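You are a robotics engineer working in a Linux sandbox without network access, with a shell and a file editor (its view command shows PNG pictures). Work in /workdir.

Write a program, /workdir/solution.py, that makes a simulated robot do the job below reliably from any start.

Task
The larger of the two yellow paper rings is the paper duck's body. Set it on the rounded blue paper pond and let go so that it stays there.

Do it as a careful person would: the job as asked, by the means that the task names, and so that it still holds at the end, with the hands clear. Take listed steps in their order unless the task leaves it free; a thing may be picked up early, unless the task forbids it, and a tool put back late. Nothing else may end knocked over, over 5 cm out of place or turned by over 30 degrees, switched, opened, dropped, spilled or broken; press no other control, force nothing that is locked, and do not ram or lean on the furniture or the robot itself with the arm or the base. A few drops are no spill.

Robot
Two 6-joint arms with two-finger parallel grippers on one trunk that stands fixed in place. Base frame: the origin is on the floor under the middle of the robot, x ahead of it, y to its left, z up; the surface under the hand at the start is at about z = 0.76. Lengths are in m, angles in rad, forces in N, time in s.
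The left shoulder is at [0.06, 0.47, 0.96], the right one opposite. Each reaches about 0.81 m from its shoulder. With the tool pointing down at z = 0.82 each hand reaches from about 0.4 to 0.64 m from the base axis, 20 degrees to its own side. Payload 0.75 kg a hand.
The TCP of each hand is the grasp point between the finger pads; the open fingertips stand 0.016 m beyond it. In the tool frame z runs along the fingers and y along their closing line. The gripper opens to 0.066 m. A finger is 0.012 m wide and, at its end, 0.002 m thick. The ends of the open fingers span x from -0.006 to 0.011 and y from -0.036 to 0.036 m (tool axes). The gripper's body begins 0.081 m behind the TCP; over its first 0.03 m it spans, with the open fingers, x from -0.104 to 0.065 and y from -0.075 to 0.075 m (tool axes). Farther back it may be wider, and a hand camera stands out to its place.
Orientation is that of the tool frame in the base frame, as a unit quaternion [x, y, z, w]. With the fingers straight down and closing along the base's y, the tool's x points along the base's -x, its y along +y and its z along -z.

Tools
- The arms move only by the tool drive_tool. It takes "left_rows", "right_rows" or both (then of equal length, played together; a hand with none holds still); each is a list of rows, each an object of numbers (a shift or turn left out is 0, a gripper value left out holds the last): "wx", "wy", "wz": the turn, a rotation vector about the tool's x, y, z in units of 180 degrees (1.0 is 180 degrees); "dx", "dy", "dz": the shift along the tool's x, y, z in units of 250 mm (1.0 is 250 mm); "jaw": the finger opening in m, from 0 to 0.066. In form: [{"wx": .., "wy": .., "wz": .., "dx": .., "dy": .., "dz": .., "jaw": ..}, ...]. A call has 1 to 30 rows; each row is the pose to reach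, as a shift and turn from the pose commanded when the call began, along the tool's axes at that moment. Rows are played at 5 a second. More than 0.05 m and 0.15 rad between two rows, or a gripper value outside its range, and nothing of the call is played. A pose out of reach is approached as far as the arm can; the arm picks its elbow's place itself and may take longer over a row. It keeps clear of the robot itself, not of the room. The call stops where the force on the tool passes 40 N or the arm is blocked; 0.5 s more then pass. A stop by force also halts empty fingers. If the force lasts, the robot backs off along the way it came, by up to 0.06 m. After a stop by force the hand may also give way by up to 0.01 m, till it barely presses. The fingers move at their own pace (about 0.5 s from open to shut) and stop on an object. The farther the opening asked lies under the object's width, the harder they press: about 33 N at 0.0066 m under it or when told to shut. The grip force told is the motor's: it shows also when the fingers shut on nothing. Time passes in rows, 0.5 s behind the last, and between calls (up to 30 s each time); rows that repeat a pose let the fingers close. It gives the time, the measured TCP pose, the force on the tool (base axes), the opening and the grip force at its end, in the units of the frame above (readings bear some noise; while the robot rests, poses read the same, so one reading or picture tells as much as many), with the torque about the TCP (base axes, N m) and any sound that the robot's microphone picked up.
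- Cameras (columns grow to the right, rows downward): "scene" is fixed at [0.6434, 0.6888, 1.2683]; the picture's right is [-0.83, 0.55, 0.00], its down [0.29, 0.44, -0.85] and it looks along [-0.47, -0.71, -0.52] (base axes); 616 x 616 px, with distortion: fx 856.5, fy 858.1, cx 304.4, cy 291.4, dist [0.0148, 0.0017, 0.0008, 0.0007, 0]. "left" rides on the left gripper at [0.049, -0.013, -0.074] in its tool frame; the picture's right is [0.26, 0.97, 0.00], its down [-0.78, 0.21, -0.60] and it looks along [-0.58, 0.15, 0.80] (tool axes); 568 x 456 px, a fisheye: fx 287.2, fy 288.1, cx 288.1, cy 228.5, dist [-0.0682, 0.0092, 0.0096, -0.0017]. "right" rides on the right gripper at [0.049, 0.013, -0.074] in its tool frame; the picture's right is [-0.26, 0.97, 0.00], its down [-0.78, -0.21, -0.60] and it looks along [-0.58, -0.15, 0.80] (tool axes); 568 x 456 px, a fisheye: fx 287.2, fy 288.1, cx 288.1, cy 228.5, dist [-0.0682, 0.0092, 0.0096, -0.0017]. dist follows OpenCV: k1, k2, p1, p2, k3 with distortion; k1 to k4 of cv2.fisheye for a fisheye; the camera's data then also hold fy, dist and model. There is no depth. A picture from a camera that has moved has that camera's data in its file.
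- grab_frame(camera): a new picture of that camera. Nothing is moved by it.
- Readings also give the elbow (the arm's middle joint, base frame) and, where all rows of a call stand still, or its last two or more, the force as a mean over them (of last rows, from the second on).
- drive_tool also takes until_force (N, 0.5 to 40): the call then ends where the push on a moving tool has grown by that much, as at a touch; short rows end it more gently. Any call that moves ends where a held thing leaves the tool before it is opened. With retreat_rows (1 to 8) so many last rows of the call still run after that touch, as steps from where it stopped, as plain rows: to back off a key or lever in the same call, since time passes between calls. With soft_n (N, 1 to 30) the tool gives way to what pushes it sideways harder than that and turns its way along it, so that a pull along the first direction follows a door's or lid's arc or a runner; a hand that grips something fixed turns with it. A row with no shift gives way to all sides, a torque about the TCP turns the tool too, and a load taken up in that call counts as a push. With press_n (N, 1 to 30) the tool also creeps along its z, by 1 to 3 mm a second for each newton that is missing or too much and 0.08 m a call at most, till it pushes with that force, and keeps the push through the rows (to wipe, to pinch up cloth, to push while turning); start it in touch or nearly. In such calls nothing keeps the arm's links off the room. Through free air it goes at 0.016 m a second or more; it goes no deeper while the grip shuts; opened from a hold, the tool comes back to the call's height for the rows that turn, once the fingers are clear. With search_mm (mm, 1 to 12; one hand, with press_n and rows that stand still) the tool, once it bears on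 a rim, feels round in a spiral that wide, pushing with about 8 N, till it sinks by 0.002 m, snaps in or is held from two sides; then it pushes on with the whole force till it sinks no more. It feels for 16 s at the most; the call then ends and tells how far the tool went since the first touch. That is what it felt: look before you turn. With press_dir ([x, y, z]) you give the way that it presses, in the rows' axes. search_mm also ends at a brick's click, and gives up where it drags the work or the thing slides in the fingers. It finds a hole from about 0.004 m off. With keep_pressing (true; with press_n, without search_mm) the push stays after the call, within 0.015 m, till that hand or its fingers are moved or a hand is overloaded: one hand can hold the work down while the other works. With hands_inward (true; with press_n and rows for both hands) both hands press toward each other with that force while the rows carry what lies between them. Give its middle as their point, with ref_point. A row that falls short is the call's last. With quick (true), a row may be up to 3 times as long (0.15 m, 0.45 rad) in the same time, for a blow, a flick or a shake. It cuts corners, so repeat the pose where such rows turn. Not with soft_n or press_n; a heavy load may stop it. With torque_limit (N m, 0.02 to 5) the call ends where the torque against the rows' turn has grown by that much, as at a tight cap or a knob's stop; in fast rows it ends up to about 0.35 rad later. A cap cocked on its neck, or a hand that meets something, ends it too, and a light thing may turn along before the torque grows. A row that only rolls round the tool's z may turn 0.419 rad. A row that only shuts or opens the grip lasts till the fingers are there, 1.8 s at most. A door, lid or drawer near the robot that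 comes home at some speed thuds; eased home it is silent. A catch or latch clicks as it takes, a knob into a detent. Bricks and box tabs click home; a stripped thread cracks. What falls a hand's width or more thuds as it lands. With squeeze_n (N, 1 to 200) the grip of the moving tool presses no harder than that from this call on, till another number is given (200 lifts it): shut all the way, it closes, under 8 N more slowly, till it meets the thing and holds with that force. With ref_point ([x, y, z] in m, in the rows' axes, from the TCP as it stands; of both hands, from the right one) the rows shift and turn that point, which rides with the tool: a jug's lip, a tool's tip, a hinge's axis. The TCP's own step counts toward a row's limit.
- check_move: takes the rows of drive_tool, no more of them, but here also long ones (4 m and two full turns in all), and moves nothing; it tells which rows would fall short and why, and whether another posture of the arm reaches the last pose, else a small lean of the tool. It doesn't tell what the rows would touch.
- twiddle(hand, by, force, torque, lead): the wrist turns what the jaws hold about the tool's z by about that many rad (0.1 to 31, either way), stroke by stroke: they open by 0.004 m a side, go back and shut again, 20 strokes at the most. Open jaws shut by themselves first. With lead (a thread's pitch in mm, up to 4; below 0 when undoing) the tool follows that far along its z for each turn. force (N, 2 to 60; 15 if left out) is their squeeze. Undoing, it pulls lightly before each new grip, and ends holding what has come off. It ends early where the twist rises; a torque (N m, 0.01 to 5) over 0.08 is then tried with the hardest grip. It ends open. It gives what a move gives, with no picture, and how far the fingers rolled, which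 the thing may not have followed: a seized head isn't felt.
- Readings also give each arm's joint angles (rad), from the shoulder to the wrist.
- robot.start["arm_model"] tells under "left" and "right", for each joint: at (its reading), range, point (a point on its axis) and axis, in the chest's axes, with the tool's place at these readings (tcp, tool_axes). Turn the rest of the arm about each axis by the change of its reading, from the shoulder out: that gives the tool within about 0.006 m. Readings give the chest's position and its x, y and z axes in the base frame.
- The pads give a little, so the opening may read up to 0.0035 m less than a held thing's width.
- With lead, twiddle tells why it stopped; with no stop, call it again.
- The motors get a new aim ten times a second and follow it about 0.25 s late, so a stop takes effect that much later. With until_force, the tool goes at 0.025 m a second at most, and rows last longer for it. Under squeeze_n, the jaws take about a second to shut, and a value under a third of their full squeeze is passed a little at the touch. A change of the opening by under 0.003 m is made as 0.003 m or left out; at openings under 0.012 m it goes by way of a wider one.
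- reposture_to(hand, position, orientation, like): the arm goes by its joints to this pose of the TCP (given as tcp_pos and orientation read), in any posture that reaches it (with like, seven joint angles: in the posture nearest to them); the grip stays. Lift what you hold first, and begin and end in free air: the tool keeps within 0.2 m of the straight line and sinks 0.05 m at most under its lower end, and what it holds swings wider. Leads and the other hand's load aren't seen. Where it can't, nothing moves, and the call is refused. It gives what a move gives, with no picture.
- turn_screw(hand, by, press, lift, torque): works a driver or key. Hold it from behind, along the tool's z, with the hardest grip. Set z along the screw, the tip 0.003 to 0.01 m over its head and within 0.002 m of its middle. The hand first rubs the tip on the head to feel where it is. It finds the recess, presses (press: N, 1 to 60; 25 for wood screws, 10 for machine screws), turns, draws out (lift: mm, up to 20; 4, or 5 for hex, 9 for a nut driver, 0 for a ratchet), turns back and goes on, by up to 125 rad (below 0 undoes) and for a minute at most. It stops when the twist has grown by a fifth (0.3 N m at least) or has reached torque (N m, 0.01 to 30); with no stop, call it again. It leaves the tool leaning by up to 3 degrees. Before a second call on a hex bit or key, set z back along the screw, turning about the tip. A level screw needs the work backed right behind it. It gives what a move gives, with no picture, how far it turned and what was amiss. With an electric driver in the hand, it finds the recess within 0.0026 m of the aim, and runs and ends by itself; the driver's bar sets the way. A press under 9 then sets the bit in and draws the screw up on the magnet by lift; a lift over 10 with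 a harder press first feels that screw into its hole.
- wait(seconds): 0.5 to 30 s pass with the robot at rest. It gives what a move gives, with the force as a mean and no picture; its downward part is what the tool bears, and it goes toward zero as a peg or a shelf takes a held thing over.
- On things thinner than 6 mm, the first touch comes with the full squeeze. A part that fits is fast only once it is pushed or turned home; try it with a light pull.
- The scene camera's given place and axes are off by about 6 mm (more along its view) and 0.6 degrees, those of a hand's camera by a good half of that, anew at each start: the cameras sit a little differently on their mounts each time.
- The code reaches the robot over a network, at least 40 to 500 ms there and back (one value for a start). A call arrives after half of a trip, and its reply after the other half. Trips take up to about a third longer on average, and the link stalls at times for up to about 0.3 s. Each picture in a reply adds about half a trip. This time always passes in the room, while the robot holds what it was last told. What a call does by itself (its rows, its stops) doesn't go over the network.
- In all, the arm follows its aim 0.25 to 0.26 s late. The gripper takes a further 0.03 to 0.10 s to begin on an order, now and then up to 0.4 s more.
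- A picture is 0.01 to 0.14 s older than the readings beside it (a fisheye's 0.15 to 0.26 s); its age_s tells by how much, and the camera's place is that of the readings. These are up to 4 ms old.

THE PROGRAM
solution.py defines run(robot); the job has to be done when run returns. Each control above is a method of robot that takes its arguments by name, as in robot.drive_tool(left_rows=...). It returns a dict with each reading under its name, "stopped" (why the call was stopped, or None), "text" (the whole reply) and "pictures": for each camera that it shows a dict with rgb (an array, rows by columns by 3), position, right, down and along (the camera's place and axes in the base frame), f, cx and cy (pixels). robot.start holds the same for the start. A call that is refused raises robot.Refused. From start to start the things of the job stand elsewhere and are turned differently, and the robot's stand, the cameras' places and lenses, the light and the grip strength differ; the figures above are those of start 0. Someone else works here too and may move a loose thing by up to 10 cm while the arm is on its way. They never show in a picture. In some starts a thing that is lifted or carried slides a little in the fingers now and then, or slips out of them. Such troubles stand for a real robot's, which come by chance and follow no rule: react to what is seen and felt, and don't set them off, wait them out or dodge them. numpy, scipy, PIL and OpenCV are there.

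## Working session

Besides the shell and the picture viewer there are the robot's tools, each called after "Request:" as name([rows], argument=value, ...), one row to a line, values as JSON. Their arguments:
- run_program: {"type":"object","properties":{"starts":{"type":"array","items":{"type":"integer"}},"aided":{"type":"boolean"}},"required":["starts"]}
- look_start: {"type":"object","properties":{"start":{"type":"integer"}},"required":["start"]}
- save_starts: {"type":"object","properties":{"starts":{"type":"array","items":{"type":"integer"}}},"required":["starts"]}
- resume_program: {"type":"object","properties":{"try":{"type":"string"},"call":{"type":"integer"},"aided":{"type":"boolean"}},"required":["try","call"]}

Start 0 reads:
clock: 0.0
left_tcp_pos: [0.3845, 0.4313, 0.9308]
left_orientation: [0.001, 1.0, 0.002, -0.006]
left_ft_force: [0.9, 0.3, -0.5]
left_ft_torque: [-0.06, -0.06, -0.01]
left_width: 0.0659
left_grasp_force: 0.1
left_joint angles: [0.12, -0.003, 0.0, 2.021, -0.002, 1.136, 0.119]
left_elbow: [0.118, 0.4631, 1.2599]
right_tcp_pos: [0.2888, 0.0094, 0.9474]
right_orientation: [-0.002, 1.0, -0.006, -0.002]
right_ft_force: [0.7, -0.4, -0.3]
right_ft_torque: [-0.01, 0.03, 0.0]
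right_width: 0.0659
right_grasp_force: 0.1
right_joint angles: [1.126, 0.675, 0.0, 0.929, 0.002, 1.552, 1.121]
right_elbow: [0.1611, -0.2589, 1.1569]
chest position: [0.0001, 0.0, 0.9601]
chest axes: [[1.0, 0.0, 0.0], [0.0, 1.0, 0.0], [0.0, 0.0, 1.0]]
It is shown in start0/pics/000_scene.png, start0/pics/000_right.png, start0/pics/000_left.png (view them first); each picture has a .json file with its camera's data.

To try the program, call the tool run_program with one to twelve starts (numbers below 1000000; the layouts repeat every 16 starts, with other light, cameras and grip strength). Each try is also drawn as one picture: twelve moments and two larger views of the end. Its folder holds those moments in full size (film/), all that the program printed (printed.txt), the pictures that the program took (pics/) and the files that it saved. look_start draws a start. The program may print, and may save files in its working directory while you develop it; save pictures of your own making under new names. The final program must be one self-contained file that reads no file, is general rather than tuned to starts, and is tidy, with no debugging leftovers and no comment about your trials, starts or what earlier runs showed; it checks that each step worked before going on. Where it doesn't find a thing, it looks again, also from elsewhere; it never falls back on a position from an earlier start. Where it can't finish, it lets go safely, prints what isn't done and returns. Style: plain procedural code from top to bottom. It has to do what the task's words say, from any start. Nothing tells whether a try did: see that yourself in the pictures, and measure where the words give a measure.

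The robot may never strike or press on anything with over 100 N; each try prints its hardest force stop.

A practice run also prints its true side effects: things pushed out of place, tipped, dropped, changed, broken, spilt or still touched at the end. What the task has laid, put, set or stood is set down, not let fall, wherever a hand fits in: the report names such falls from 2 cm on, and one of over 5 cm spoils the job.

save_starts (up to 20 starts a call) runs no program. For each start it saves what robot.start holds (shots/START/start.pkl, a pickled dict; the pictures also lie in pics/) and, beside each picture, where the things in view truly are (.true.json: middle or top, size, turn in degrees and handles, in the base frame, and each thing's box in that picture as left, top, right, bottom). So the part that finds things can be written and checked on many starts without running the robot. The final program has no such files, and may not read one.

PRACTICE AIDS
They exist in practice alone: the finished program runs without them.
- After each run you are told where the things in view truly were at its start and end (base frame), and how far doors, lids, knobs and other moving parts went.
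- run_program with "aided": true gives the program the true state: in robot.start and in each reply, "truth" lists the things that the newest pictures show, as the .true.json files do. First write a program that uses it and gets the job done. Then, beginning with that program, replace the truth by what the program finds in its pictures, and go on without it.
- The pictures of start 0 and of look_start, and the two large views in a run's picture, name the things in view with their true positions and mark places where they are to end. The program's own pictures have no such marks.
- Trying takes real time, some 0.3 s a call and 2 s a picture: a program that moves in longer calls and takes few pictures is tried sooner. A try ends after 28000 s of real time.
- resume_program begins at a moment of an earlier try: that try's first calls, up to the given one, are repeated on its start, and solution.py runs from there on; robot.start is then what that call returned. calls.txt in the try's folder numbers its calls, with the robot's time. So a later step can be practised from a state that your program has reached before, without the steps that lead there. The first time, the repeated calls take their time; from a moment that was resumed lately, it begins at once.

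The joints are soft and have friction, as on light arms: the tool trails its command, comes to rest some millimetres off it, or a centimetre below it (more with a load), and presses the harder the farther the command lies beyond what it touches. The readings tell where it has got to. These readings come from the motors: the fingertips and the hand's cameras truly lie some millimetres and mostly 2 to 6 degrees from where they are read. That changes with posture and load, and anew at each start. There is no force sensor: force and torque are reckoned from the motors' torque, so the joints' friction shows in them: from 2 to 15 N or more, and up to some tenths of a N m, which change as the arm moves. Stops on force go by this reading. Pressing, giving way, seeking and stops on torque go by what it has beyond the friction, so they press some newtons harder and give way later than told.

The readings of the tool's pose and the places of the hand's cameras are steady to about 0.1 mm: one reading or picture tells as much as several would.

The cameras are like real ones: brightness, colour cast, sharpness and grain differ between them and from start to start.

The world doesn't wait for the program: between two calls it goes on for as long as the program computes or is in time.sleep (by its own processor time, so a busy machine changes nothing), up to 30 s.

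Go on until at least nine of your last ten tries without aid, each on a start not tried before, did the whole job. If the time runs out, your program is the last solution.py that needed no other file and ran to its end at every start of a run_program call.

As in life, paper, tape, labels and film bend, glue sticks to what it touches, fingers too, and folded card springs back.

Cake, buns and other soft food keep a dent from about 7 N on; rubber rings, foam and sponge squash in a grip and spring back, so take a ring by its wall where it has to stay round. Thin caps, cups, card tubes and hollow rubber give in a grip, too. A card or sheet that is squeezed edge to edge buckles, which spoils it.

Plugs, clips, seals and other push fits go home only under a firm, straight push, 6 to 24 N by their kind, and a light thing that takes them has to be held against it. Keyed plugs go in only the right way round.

```bash
cd /workdir; ls -laR . | head -50; cat start0/pics/*.json
```

```text
.:
total 16
drwxr-xr-x  4 agent agent 4096 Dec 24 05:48 .
drwxr-xr-x 22 root  root  4096 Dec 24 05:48 ..
drwxr-xr-x  2 agent agent 4096 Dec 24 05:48 pics
drwxr-xr-x  3 agent agent 4096 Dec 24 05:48 start0

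./pics:
total 8
drwxr-xr-x 2 agent agent 4096 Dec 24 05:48 .
drwxr-xr-x 4 agent agent 4096 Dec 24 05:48 ..

./start0:
total 12
drwxr-xr-x 3 agent agent 4096 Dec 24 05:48 .
drwxr-xr-x 4 agent agent 4096 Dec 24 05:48 ..
drwxr-xr-x 2 agent agent 4096 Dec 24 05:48 pics

./start0/pics:
total 1088
drwxr-xr-x 2 agent agent   4096 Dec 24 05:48 .
drwxr-xr-x 3 agent agent   4096 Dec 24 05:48 ..
-rw-r--r-- 1 agent agent    273 Jan  1  1970 000_left.json
-rw-r--r-- 1 agent agent 375592 Jan  1  1970 000_left.png
-rw-r--r-- 1 agent agent    276 Jan  1  1970 000_right.json
-rw-r--r-- 1 agent agent 289538 Jan  1  1970 000_right.png
-rw-r--r-- 1 agent agent    274 Jan  1  1970 000_scene.json
-rw-r--r-- 1 agent agent 423201 Jan  1  1970 000_scene.png
{"position": [0.3371, 0.4174, 1.0048], "right": [-0.2549, 0.967, 0.0059], "down": [0.7836, 0.203, 0.5872], "along": [0.5666, 0.1544, -0.8094], "f": 287.2, "cx": 288.1, "cy": 228.5, "fy": 288.1, "dist": [-0.0682, 0.0092, 0.0096, -0.0017], "model": "fisheye", "age_s": 0.231}{"position": [0.2403, 0.0234, 1.0218], "right": [0.2525, 0.9675, -0.0131], "down": [0.7803, -0.1956, 0.594], "along": [0.5722, -0.1602, -0.8043], "f": 287.2, "cx": 288.1, "cy": 228.5, "fy": 288.1, "dist": [-0.0682, 0.0092, 0.0096, -0.0017], "model": "fisheye", "age_s": 0.197}{"position": [0.6434, 0.6888, 1.2683], "right": [-0.835, 0.5503, 0.0], "down": [0.2872, 0.4357, -0.8531], "along": [-0.4694, -0.7123, -0.5218], "f": 856.5, "cx": 304.4, "cy": 291.4, "fy": 858.1, "dist": [0.0148, 0.0017, 0.0008, 0.0007, 0], "model": "radial", "age_s": 0.042}
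```

View /workdir/start0/pics/000_scene.png

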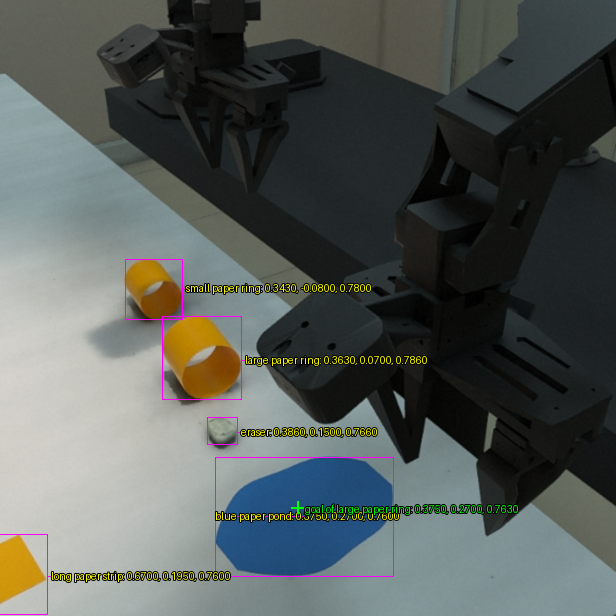

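View /workdir/start0/pics/000_right.png

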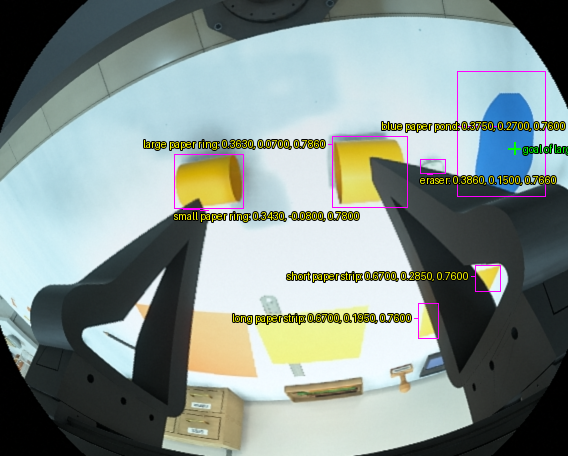

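View /workdir/start0/pics/000_left.png

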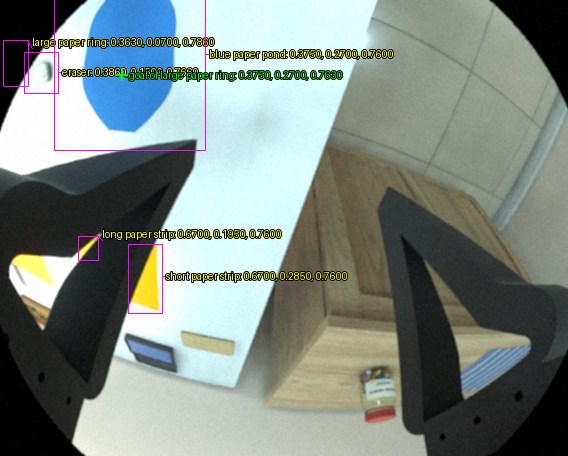

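Request:
save_starts(starts=[0,1,2,3,4,5,6,7,8,9,10,11,12,13,14,15])

```text
shots/0: start.pkl, pics/000_scene.true.json, pics/000_right.true.json, pics/000_left.true.json
shots/1: start.pkl, pics/000_scene.true.json, pics/000_right.true.json, pics/000_left.true.json
shots/2: start.pkl, pics/000_scene.true.json, pics/000_right.true.json, pics/000_left.true.json
shots/3: start.pkl, pics/000_scene.true.json, pics/000_right.true.json, pics/000_left.true.json
shots/4: start.pkl, pics/000_scene.true.json, pics/000_right.true.json, pics/000_left.true.json
shots/5: start.pkl, pics/000_scene.true.json, pics/000_right.true.json, pics/000_left.true.json
shots/6: start.pkl, pics/000_scene.true.json, pics/000_right.true.json, pics/000_left.true.json
shots/7: start.pkl, pics/000_scene.true.json, pics/000_right.true.json, pics/000_left.true.json
shots/8: start.pkl, pics/000_scene.true.json, pics/000_right.true.json, pics/000_left.true.json
shots/9: start.pkl, pics/000_scene.true.json, pics/000_right.true.json, pics/000_left.true.json
shots/10: start.pkl, pics/000_scene.true.json, pics/000_right.true.json, pics/000_left.true.json
shots/11: start.pkl, pics/000_scene.true.json, pics/000_right.true.json, pics/000_left.true.json
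shots/12: start.pkl, pics/000_scene.true.json, pics/000_right.true.json, pics/000_left.true.json
shots/13: start.pkl, pics/000_scene.true.json, pics/000_right.true.json, pics/000_left.true.json
shots/14: start.pkl, pics/000_scene.true.json, pics/000_right.true.json, pics/000_left.true.json
shots/15: start.pkl, pics/000_scene.true.json, pics/000_right.true.json, pics/000_left.true.json
```

```bash
cd /workdir; ls -R shots/0; cat shots/0/pics/000_scene.true.json; echo; cat shots/0/pics/000_right.true.json; python3 -c "
import pickle, pprint, numpy as np
d=pickle.load(open('shots/0/start.pkl','rb'))
for k,v in d.items():
    if k=='pictures':
        for c,p in v.items():
            print(c,{a:(b if a!='rgb' else (b.shape,b.dtype)) for a,b in p.items()})
    else: print(k, v)
"; python3 -c "import cv2,scipy,numpy,sys;print(cv2.__version__,scipy.__version__,numpy.__version__,sys.version)"; nproc
```

```text
shots/0:
pics
start.pkl

shots/0/pics:
000_left.json
000_left.png
000_left.true.json
000_right.json
000_right.png
000_right.true.json
000_scene.json
000_scene.png
000_scene.true.json
{"time_s": 0.0, "things": [{"name": "large paper ring", "centre": [0.363, 0.07, 0.786], "corners": [[0.395, 0.095, 0.788], [0.336, 0.102, 0.79], [0.33, 0.046, 0.79], [0.388, 0.039, 0.788]], "top_z": 0.818, "own_corners": [[0.368, 0.041, 0.762], [0.355, 0.043, 0.76], [0.361, 0.099, 0.76], [0.375, 0.097, 0.762]], "lies_open": 0.33, "box": [162, 316, 241, 399]}, {"name": "blue paper pond", "centre": [0.375, 0.27, 0.76], "corners": [[0.442, 0.245, 0.76], [0.44, 0.299, 0.76], [0.308, 0.297, 0.76], [0.31, 0.238, 0.76]], "top_z": 0.76, "own_corners": [[0.32, 0.23, 0.76], [0.423, 0.228, 0.76], [0.42, 0.315, 0.76], [0.317, 0.306, 0.76]], "lies_open": 1.0, "box": [215, 457, 393, 576]}, {"name": "small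 paper ring", "centre": [0.343, -0.08, 0.78], "corners": [[0.369, -0.055, 0.782], [0.323, -0.05, 0.784], [0.317, -0.105, 0.784], [0.364, -0.109, 0.782]], "top_z": 0.806, "own_corners": [[0.349, -0.108, 0.762], [0.336, -0.106, 0.76], [0.341, -0.052, 0.76], [0.354, -0.053, 0.762]], "lies_open": 0.33, "box": [125, 259, 182, 319]}, {"name": "eraser", "centre": [0.386, 0.15, 0.766], "size": [0.033, 0.023, 0.011], "yaw": -90.0, "tilt": 0, "foot_top_z": [0.76, 0.771], "box": [207, 417, 237, 444]}, {"name": "short paper strip", "centre": [0.67, 0.285, 0.76], "corners": [[0.75, 0.308, 0.76], [0.593, 0.317, 0.76], [0.59, 0.262, 0.76], [0.747, 0.253, 0.76]], "top_z": 0.76, "own_corners": [[0.59, 0.262, 0.76], [0.747, 0.253, 0.76], [0.75, 0.308, 0.76], [0.593, 0.317, 0.76]], "lies_open": 1.0}, {"name": "long paper strip", "centre": [0.67, 0.195, 0.76], "corners": [[0.77, 0.173, 0.76], [0.767, 0.228, 0.76], [0.57, 0.217, 0.76], [0.573, 0.162, 0.76]], "top_z": 0.76, "own_corners": [[0.573, 0.162, 0.76], [0.77, 0.173, 0.76], [0.767, 0.228, 0.76], [0.57, 0.217, 0.76]], "lies_open": 1.0, "box": [-21, 534, 47, 614]}]}
{"time_s": 0.0, "things": [{"name": "large paper ring", "centre": [0.363, 0.07, 0.786], "corners": [[0.395, 0.095, 0.788], [0.336, 0.102, 0.79], [0.33, 0.046, 0.79], [0.388, 0.039, 0.788]], "top_z": 0.818, "own_corners": [[0.368, 0.041, 0.762], [0.355, 0.043, 0.76], [0.361, 0.099, 0.76], [0.375, 0.097, 0.762]], "lies_open": 0.33, "box": [332, 136, 407, 207]}, {"name": "blue paper pond", "centre": [0.375, 0.27, 0.76], "corners": [[0.442, 0.245, 0.76], [0.44, 0.299, 0.76], [0.308, 0.297, 0.76], [0.31, 0.238, 0.76]], "top_z": 0.76, "own_corners": [[0.32, 0.23, 0.76], [0.423, 0.228, 0.76], [0.42, 0.315, 0.76], [0.317, 0.306, 0.76]], "lies_open": 1.0, "box": [457, 71, 545, 196]},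 {"name": "small paper ring", "centre": [0.343, -0.08, 0.78], "corners": [[0.369, -0.055, 0.782], [0.323, -0.05, 0.784], [0.317, -0.105, 0.784], [0.364, -0.109, 0.782]], "top_z": 0.806, "own_corners": [[0.349, -0.108, 0.762], [0.336, -0.106, 0.76], [0.341, -0.052, 0.76], [0.354, -0.053, 0.762]], "lies_open": 0.33, "box": [174, 154, 243, 208]}, {"name": "eraser", "centre": [0.386, 0.15, 0.766], "size": [0.033, 0.023, 0.011], "yaw": -90.0, "tilt": 0, "foot_top_z": [0.76, 0.771], "box": [420, 159, 445, 173]}, {"name": "short paper strip", "centre": [0.67, 0.285, 0.76], "corners": [[0.75, 0.308, 0.76], [0.593, 0.317, 0.76], [0.59, 0.262, 0.76], [0.747, 0.253, 0.76]], "top_z": 0.76, "own_corners": [[0.59, 0.262, 0.76], [0.747, 0.253, 0.76], [0.75, 0.308, 0.76], [0.593, 0.317, 0.76]], "lies_open": 1.0, "box": [475, 265, 500, 291]}, {"name": "long paper strip", "centre": [0.67, 0.195, 0.76], "corners": [[0.77, 0.173, 0.76], [0.767, 0.228, 0.76], [0.57, 0.217, 0.76], [0.573, 0.162, 0.76]], "top_z": 0.76, "own_corners": [[0.573, 0.162, 0.76], [0.77, 0.173, 0.76], [0.767, 0.228, 0.76], [0.57, 0.217, 0.76]], "lies_open": 1.0, "box": [418, 303, 438, 338]}]}stopped None
text clock: 0.0
left_tcp_pos: [0.3845, 0.4313, 0.9308]
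left_orientation: [0.001, 1.0, 0.002, -0.006]
left_ft_force: [0.9, 0.3, -0.5]
left_ft_torque: [-0.06, -0.06, -0.01]
left_width: 0.0659
left_grasp_force: 0.1
left_joint angles: [0.12, -0.003, 0.0, 2.021, -0.002, 1.136, 0.119]
left_elbow: [0.118, 0.4631, 1.2599]
right_tcp_pos: [0.2888, 0.0094, 0.9474]
right_orientation: [-0.002, 1.0, -0.006, -0.002]
right_ft_force: [0.7, -0.4, -0.3]
right_ft_torque: [-0.01, 0.03, 0.0]
right_width: 0.0659
right_grasp_force: 0.1
right_joint angles: [1.126, 0.675, 0.0, 0.929, 0.002, 1.552, 1.121]
right_elbow: [0.1611, -0.2589, 1.1569]
chest position: [0.0001, 0.0, 0.9601]
chest axes: [[1.0, 0.0, 0.0], [0.0, 1.0, 0.0], [0.0, 0.0, 1.0]]
clock 0.0
left_tcp_pos [0.3845, 0.4313, 0.9308]
left_orientation [0.001, 1.0, 0.002, -0.006]
left_ft_force [0.9, 0.3, -0.5]
left_ft_torque [-0.06, -0.06, -0.01]
left_width 0.0659
left_grasp_force 0.1
left_joint angles [0.12, -0.003, 0.0, 2.021, -0.002, 1.136, 0.119]
left_elbow [0.118, 0.4631, 1.2599]
right_tcp_pos [0.2888, 0.0094, 0.9474]
right_orientation [-0.002, 1.0, -0.006, -0.002]
right_ft_force [0.7, -0.4, -0.3]
right_ft_torque [-0.01, 0.03, 0.0]
right_width 0.0659
right_grasp_force 0.1
right_joint angles [1.126, 0.675, 0.0, 0.929, 0.002, 1.552, 1.121]
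right_elbow [0.1611, -0.2589, 1.1569]
chest position [0.0001, 0.0, 0.9601]
chest axes [[1.0, 0.0, 0.0], [0.0, 1.0, 0.0], [0.0, 0.0, 1.0]]
scene {'position': array([0.6434, 0.6888, 1.2683]), 'right': array([-0.835 ,  0.5503,  0.    ]), 'down': array([ 0.2872,  0.4357, -0.8531]), 'along': array([-0.4694, -0.7123, -0.5218]), 'f': 856.5, 'cx': 304.4, 'cy': 291.4, 'fy': 858.1, 'dist': array([0.0148, 0.0017, 0.0008, 0.0007, 0.    ]), 'model': 'radial', 'age_s': 0.042, 'rgb': ((616, 616, 3), dtype('uint8'))}
right {'position': array([0.2403, 0.0234, 1.0218]), 'right': array([ 0.2525,  0.9675, -0.0131]), 'down': array([ 0.7803, -0.1956,  0.594 ]), 'along': array([ 0.5722, -0.1602, -0.8043]), 'f': 287.2, 'cx': 288.1, 'cy': 228.5, 'fy': 288.1, 'dist': array([-0.0682,  0.0092,  0.0096, -0.0017]), 'model': 'fisheye', 'age_s': 0.197, 'rgb': ((456, 568, 3), dtype('uint8'))}
left {'position': array([0.3371, 0.4174, 1.0048]), 'right': array([-0.2549,  0.967 ,  0.0059]), 'down': array([0.7836, 0.203 , 0.5872]), 'along': array([ 0.5666,  0.1544, -0.8094]), 'f': 287.2, 'cx': 288.1, 'cy': 228.5, 'fy': 288.1, 'dist': array([-0.0682,  0.0092,  0.0096, -0.0017]), 'model': 'fisheye', 'age_s': 0.231, 'rgb': ((456, 568, 3), dtype('uint8'))}
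arm_model {'left': {'at': [0.12008, -0.00314, 0.0, 2.02109, -0.00157, 1.13638, 0.11868], 'range': [[-3.05433, 3.05433], [-1.81514, 1.22173], [0.0, 0.0], [0.03491, 3.10669], [-3.05433, 3.05433], [-1.8326, 2.19911], [-3.05433, 3.05433]], 'point': [[0.06, 0.47, -0.0481], [0.06, 0.47, 0.0], [0.06, 0.47, 0.0], [0.1182, 0.463, 0.3002], [0.2972, 0.4414, 0.2137], [0.3867, 0.4306, 0.1704], [0.3854, 0.4309, 0.0657]], 'axis': [[0.0, 0.0, -1.0], [0.1197, 0.9928, 0.0], [0.0, 0.0, 0.0], [0.1197, 0.9928, 0.0], [-0.8951, 0.1079, 0.4325], [0.1204, 0.9927, 0.0014], [0.0126, -0.0029, 0.9999]], 'slides': [False, False, False, False, False, False, False], 'tcp': [0.3843, 0.4312, -0.0293], 'tool_axes': [[-0.9999, 0.0012, 0.0118], [0.0012, 1.0, 0.0029], [-0.0118, 0.0029, -0.9999]]}, 'right': {'at': [1.12521, 0.67562, 0.0, 0.92764, 0.00087, 1.5516, 1.12085], 'range': [[-3.05433, 3.05433], [-1.81514, 1.22173], [0.0, 0.0], [0.03491, 3.10669], [-3.05433, 3.05433], [-1.8326, 2.19911], [-3.05433, 3.05433]], 'point': [[0.06, -0.47, -0.048], [0.06, -0.47, 0.0], [0.06, -0.47, 0.0], [0.1609, -0.2588, 0.1969], [0.2471, -0.0784, 0.1904], [0.2901, 0.0118, 0.1871], [0.2894, 0.0106, 0.0824]], 'axis': [[0.0, 0.0, 1.0], [-0.9023, 0.431, 0.0], [0.0, 0.0, 0.0], [-0.9023, 0.431, 0.0], [0.4308, 0.9019, -0.0325], [-0.9023, 0.431, 0.0009], [-0.0066, -0.0117, -0.9999]], 'slides': [False, False, False, False, False, False, False], 'tcp': [0.2889, 0.0095, -0.0126], 'tool_axes': [[-1.0, -0.0034, 0.0059], [-0.0035, 0.9999, -0.0116], [-0.0058, -0.0117, -0.9999]]}}
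4.12.0 1.16.1 2.3.5 3.13.15 (main, Aug  5 2026, 12:25:43) [GCC 15.3.0]
2
```

```bash
cd /workdir; cat > mont.py <<'E'
import pickle,sys,numpy as np,cv2
def mont(ims,cols,path,scale=1):
    h,w=ims[0].shape[:2]
    rows=(len(ims)+cols-1)//cols
    M=np.zeros((rows*h,cols*w,3),np.uint8)
    for i,im in enumerate(ims): M[i//cols*h:(i//cols+1)*h,i%cols*w:(i%cols+1)*w]=im
    if scale!=1: M=cv2.resize(M,None,fx=scale,fy=scale,interpolation=cv2.INTER_AREA)
    cv2.imwrite(path,M[...,::-1])
if __name__=='__main__':
  for cam in ['scene','left','right']:
    ims=[]
    for s in range(16):
        d=pickle.load(open(f'shots/{s}/start.pkl','rb'))
        im=d['pictures'][cam]['rgb'].copy()
        cv2.putText(im,str(s),(10,40),0,1.3,(255,0,0),3)
        ims.append(im)
    mont(ims,4,f'pics/m_{cam}.png',0.75)
E
python3 mont.py
```

```text
(no output)
```

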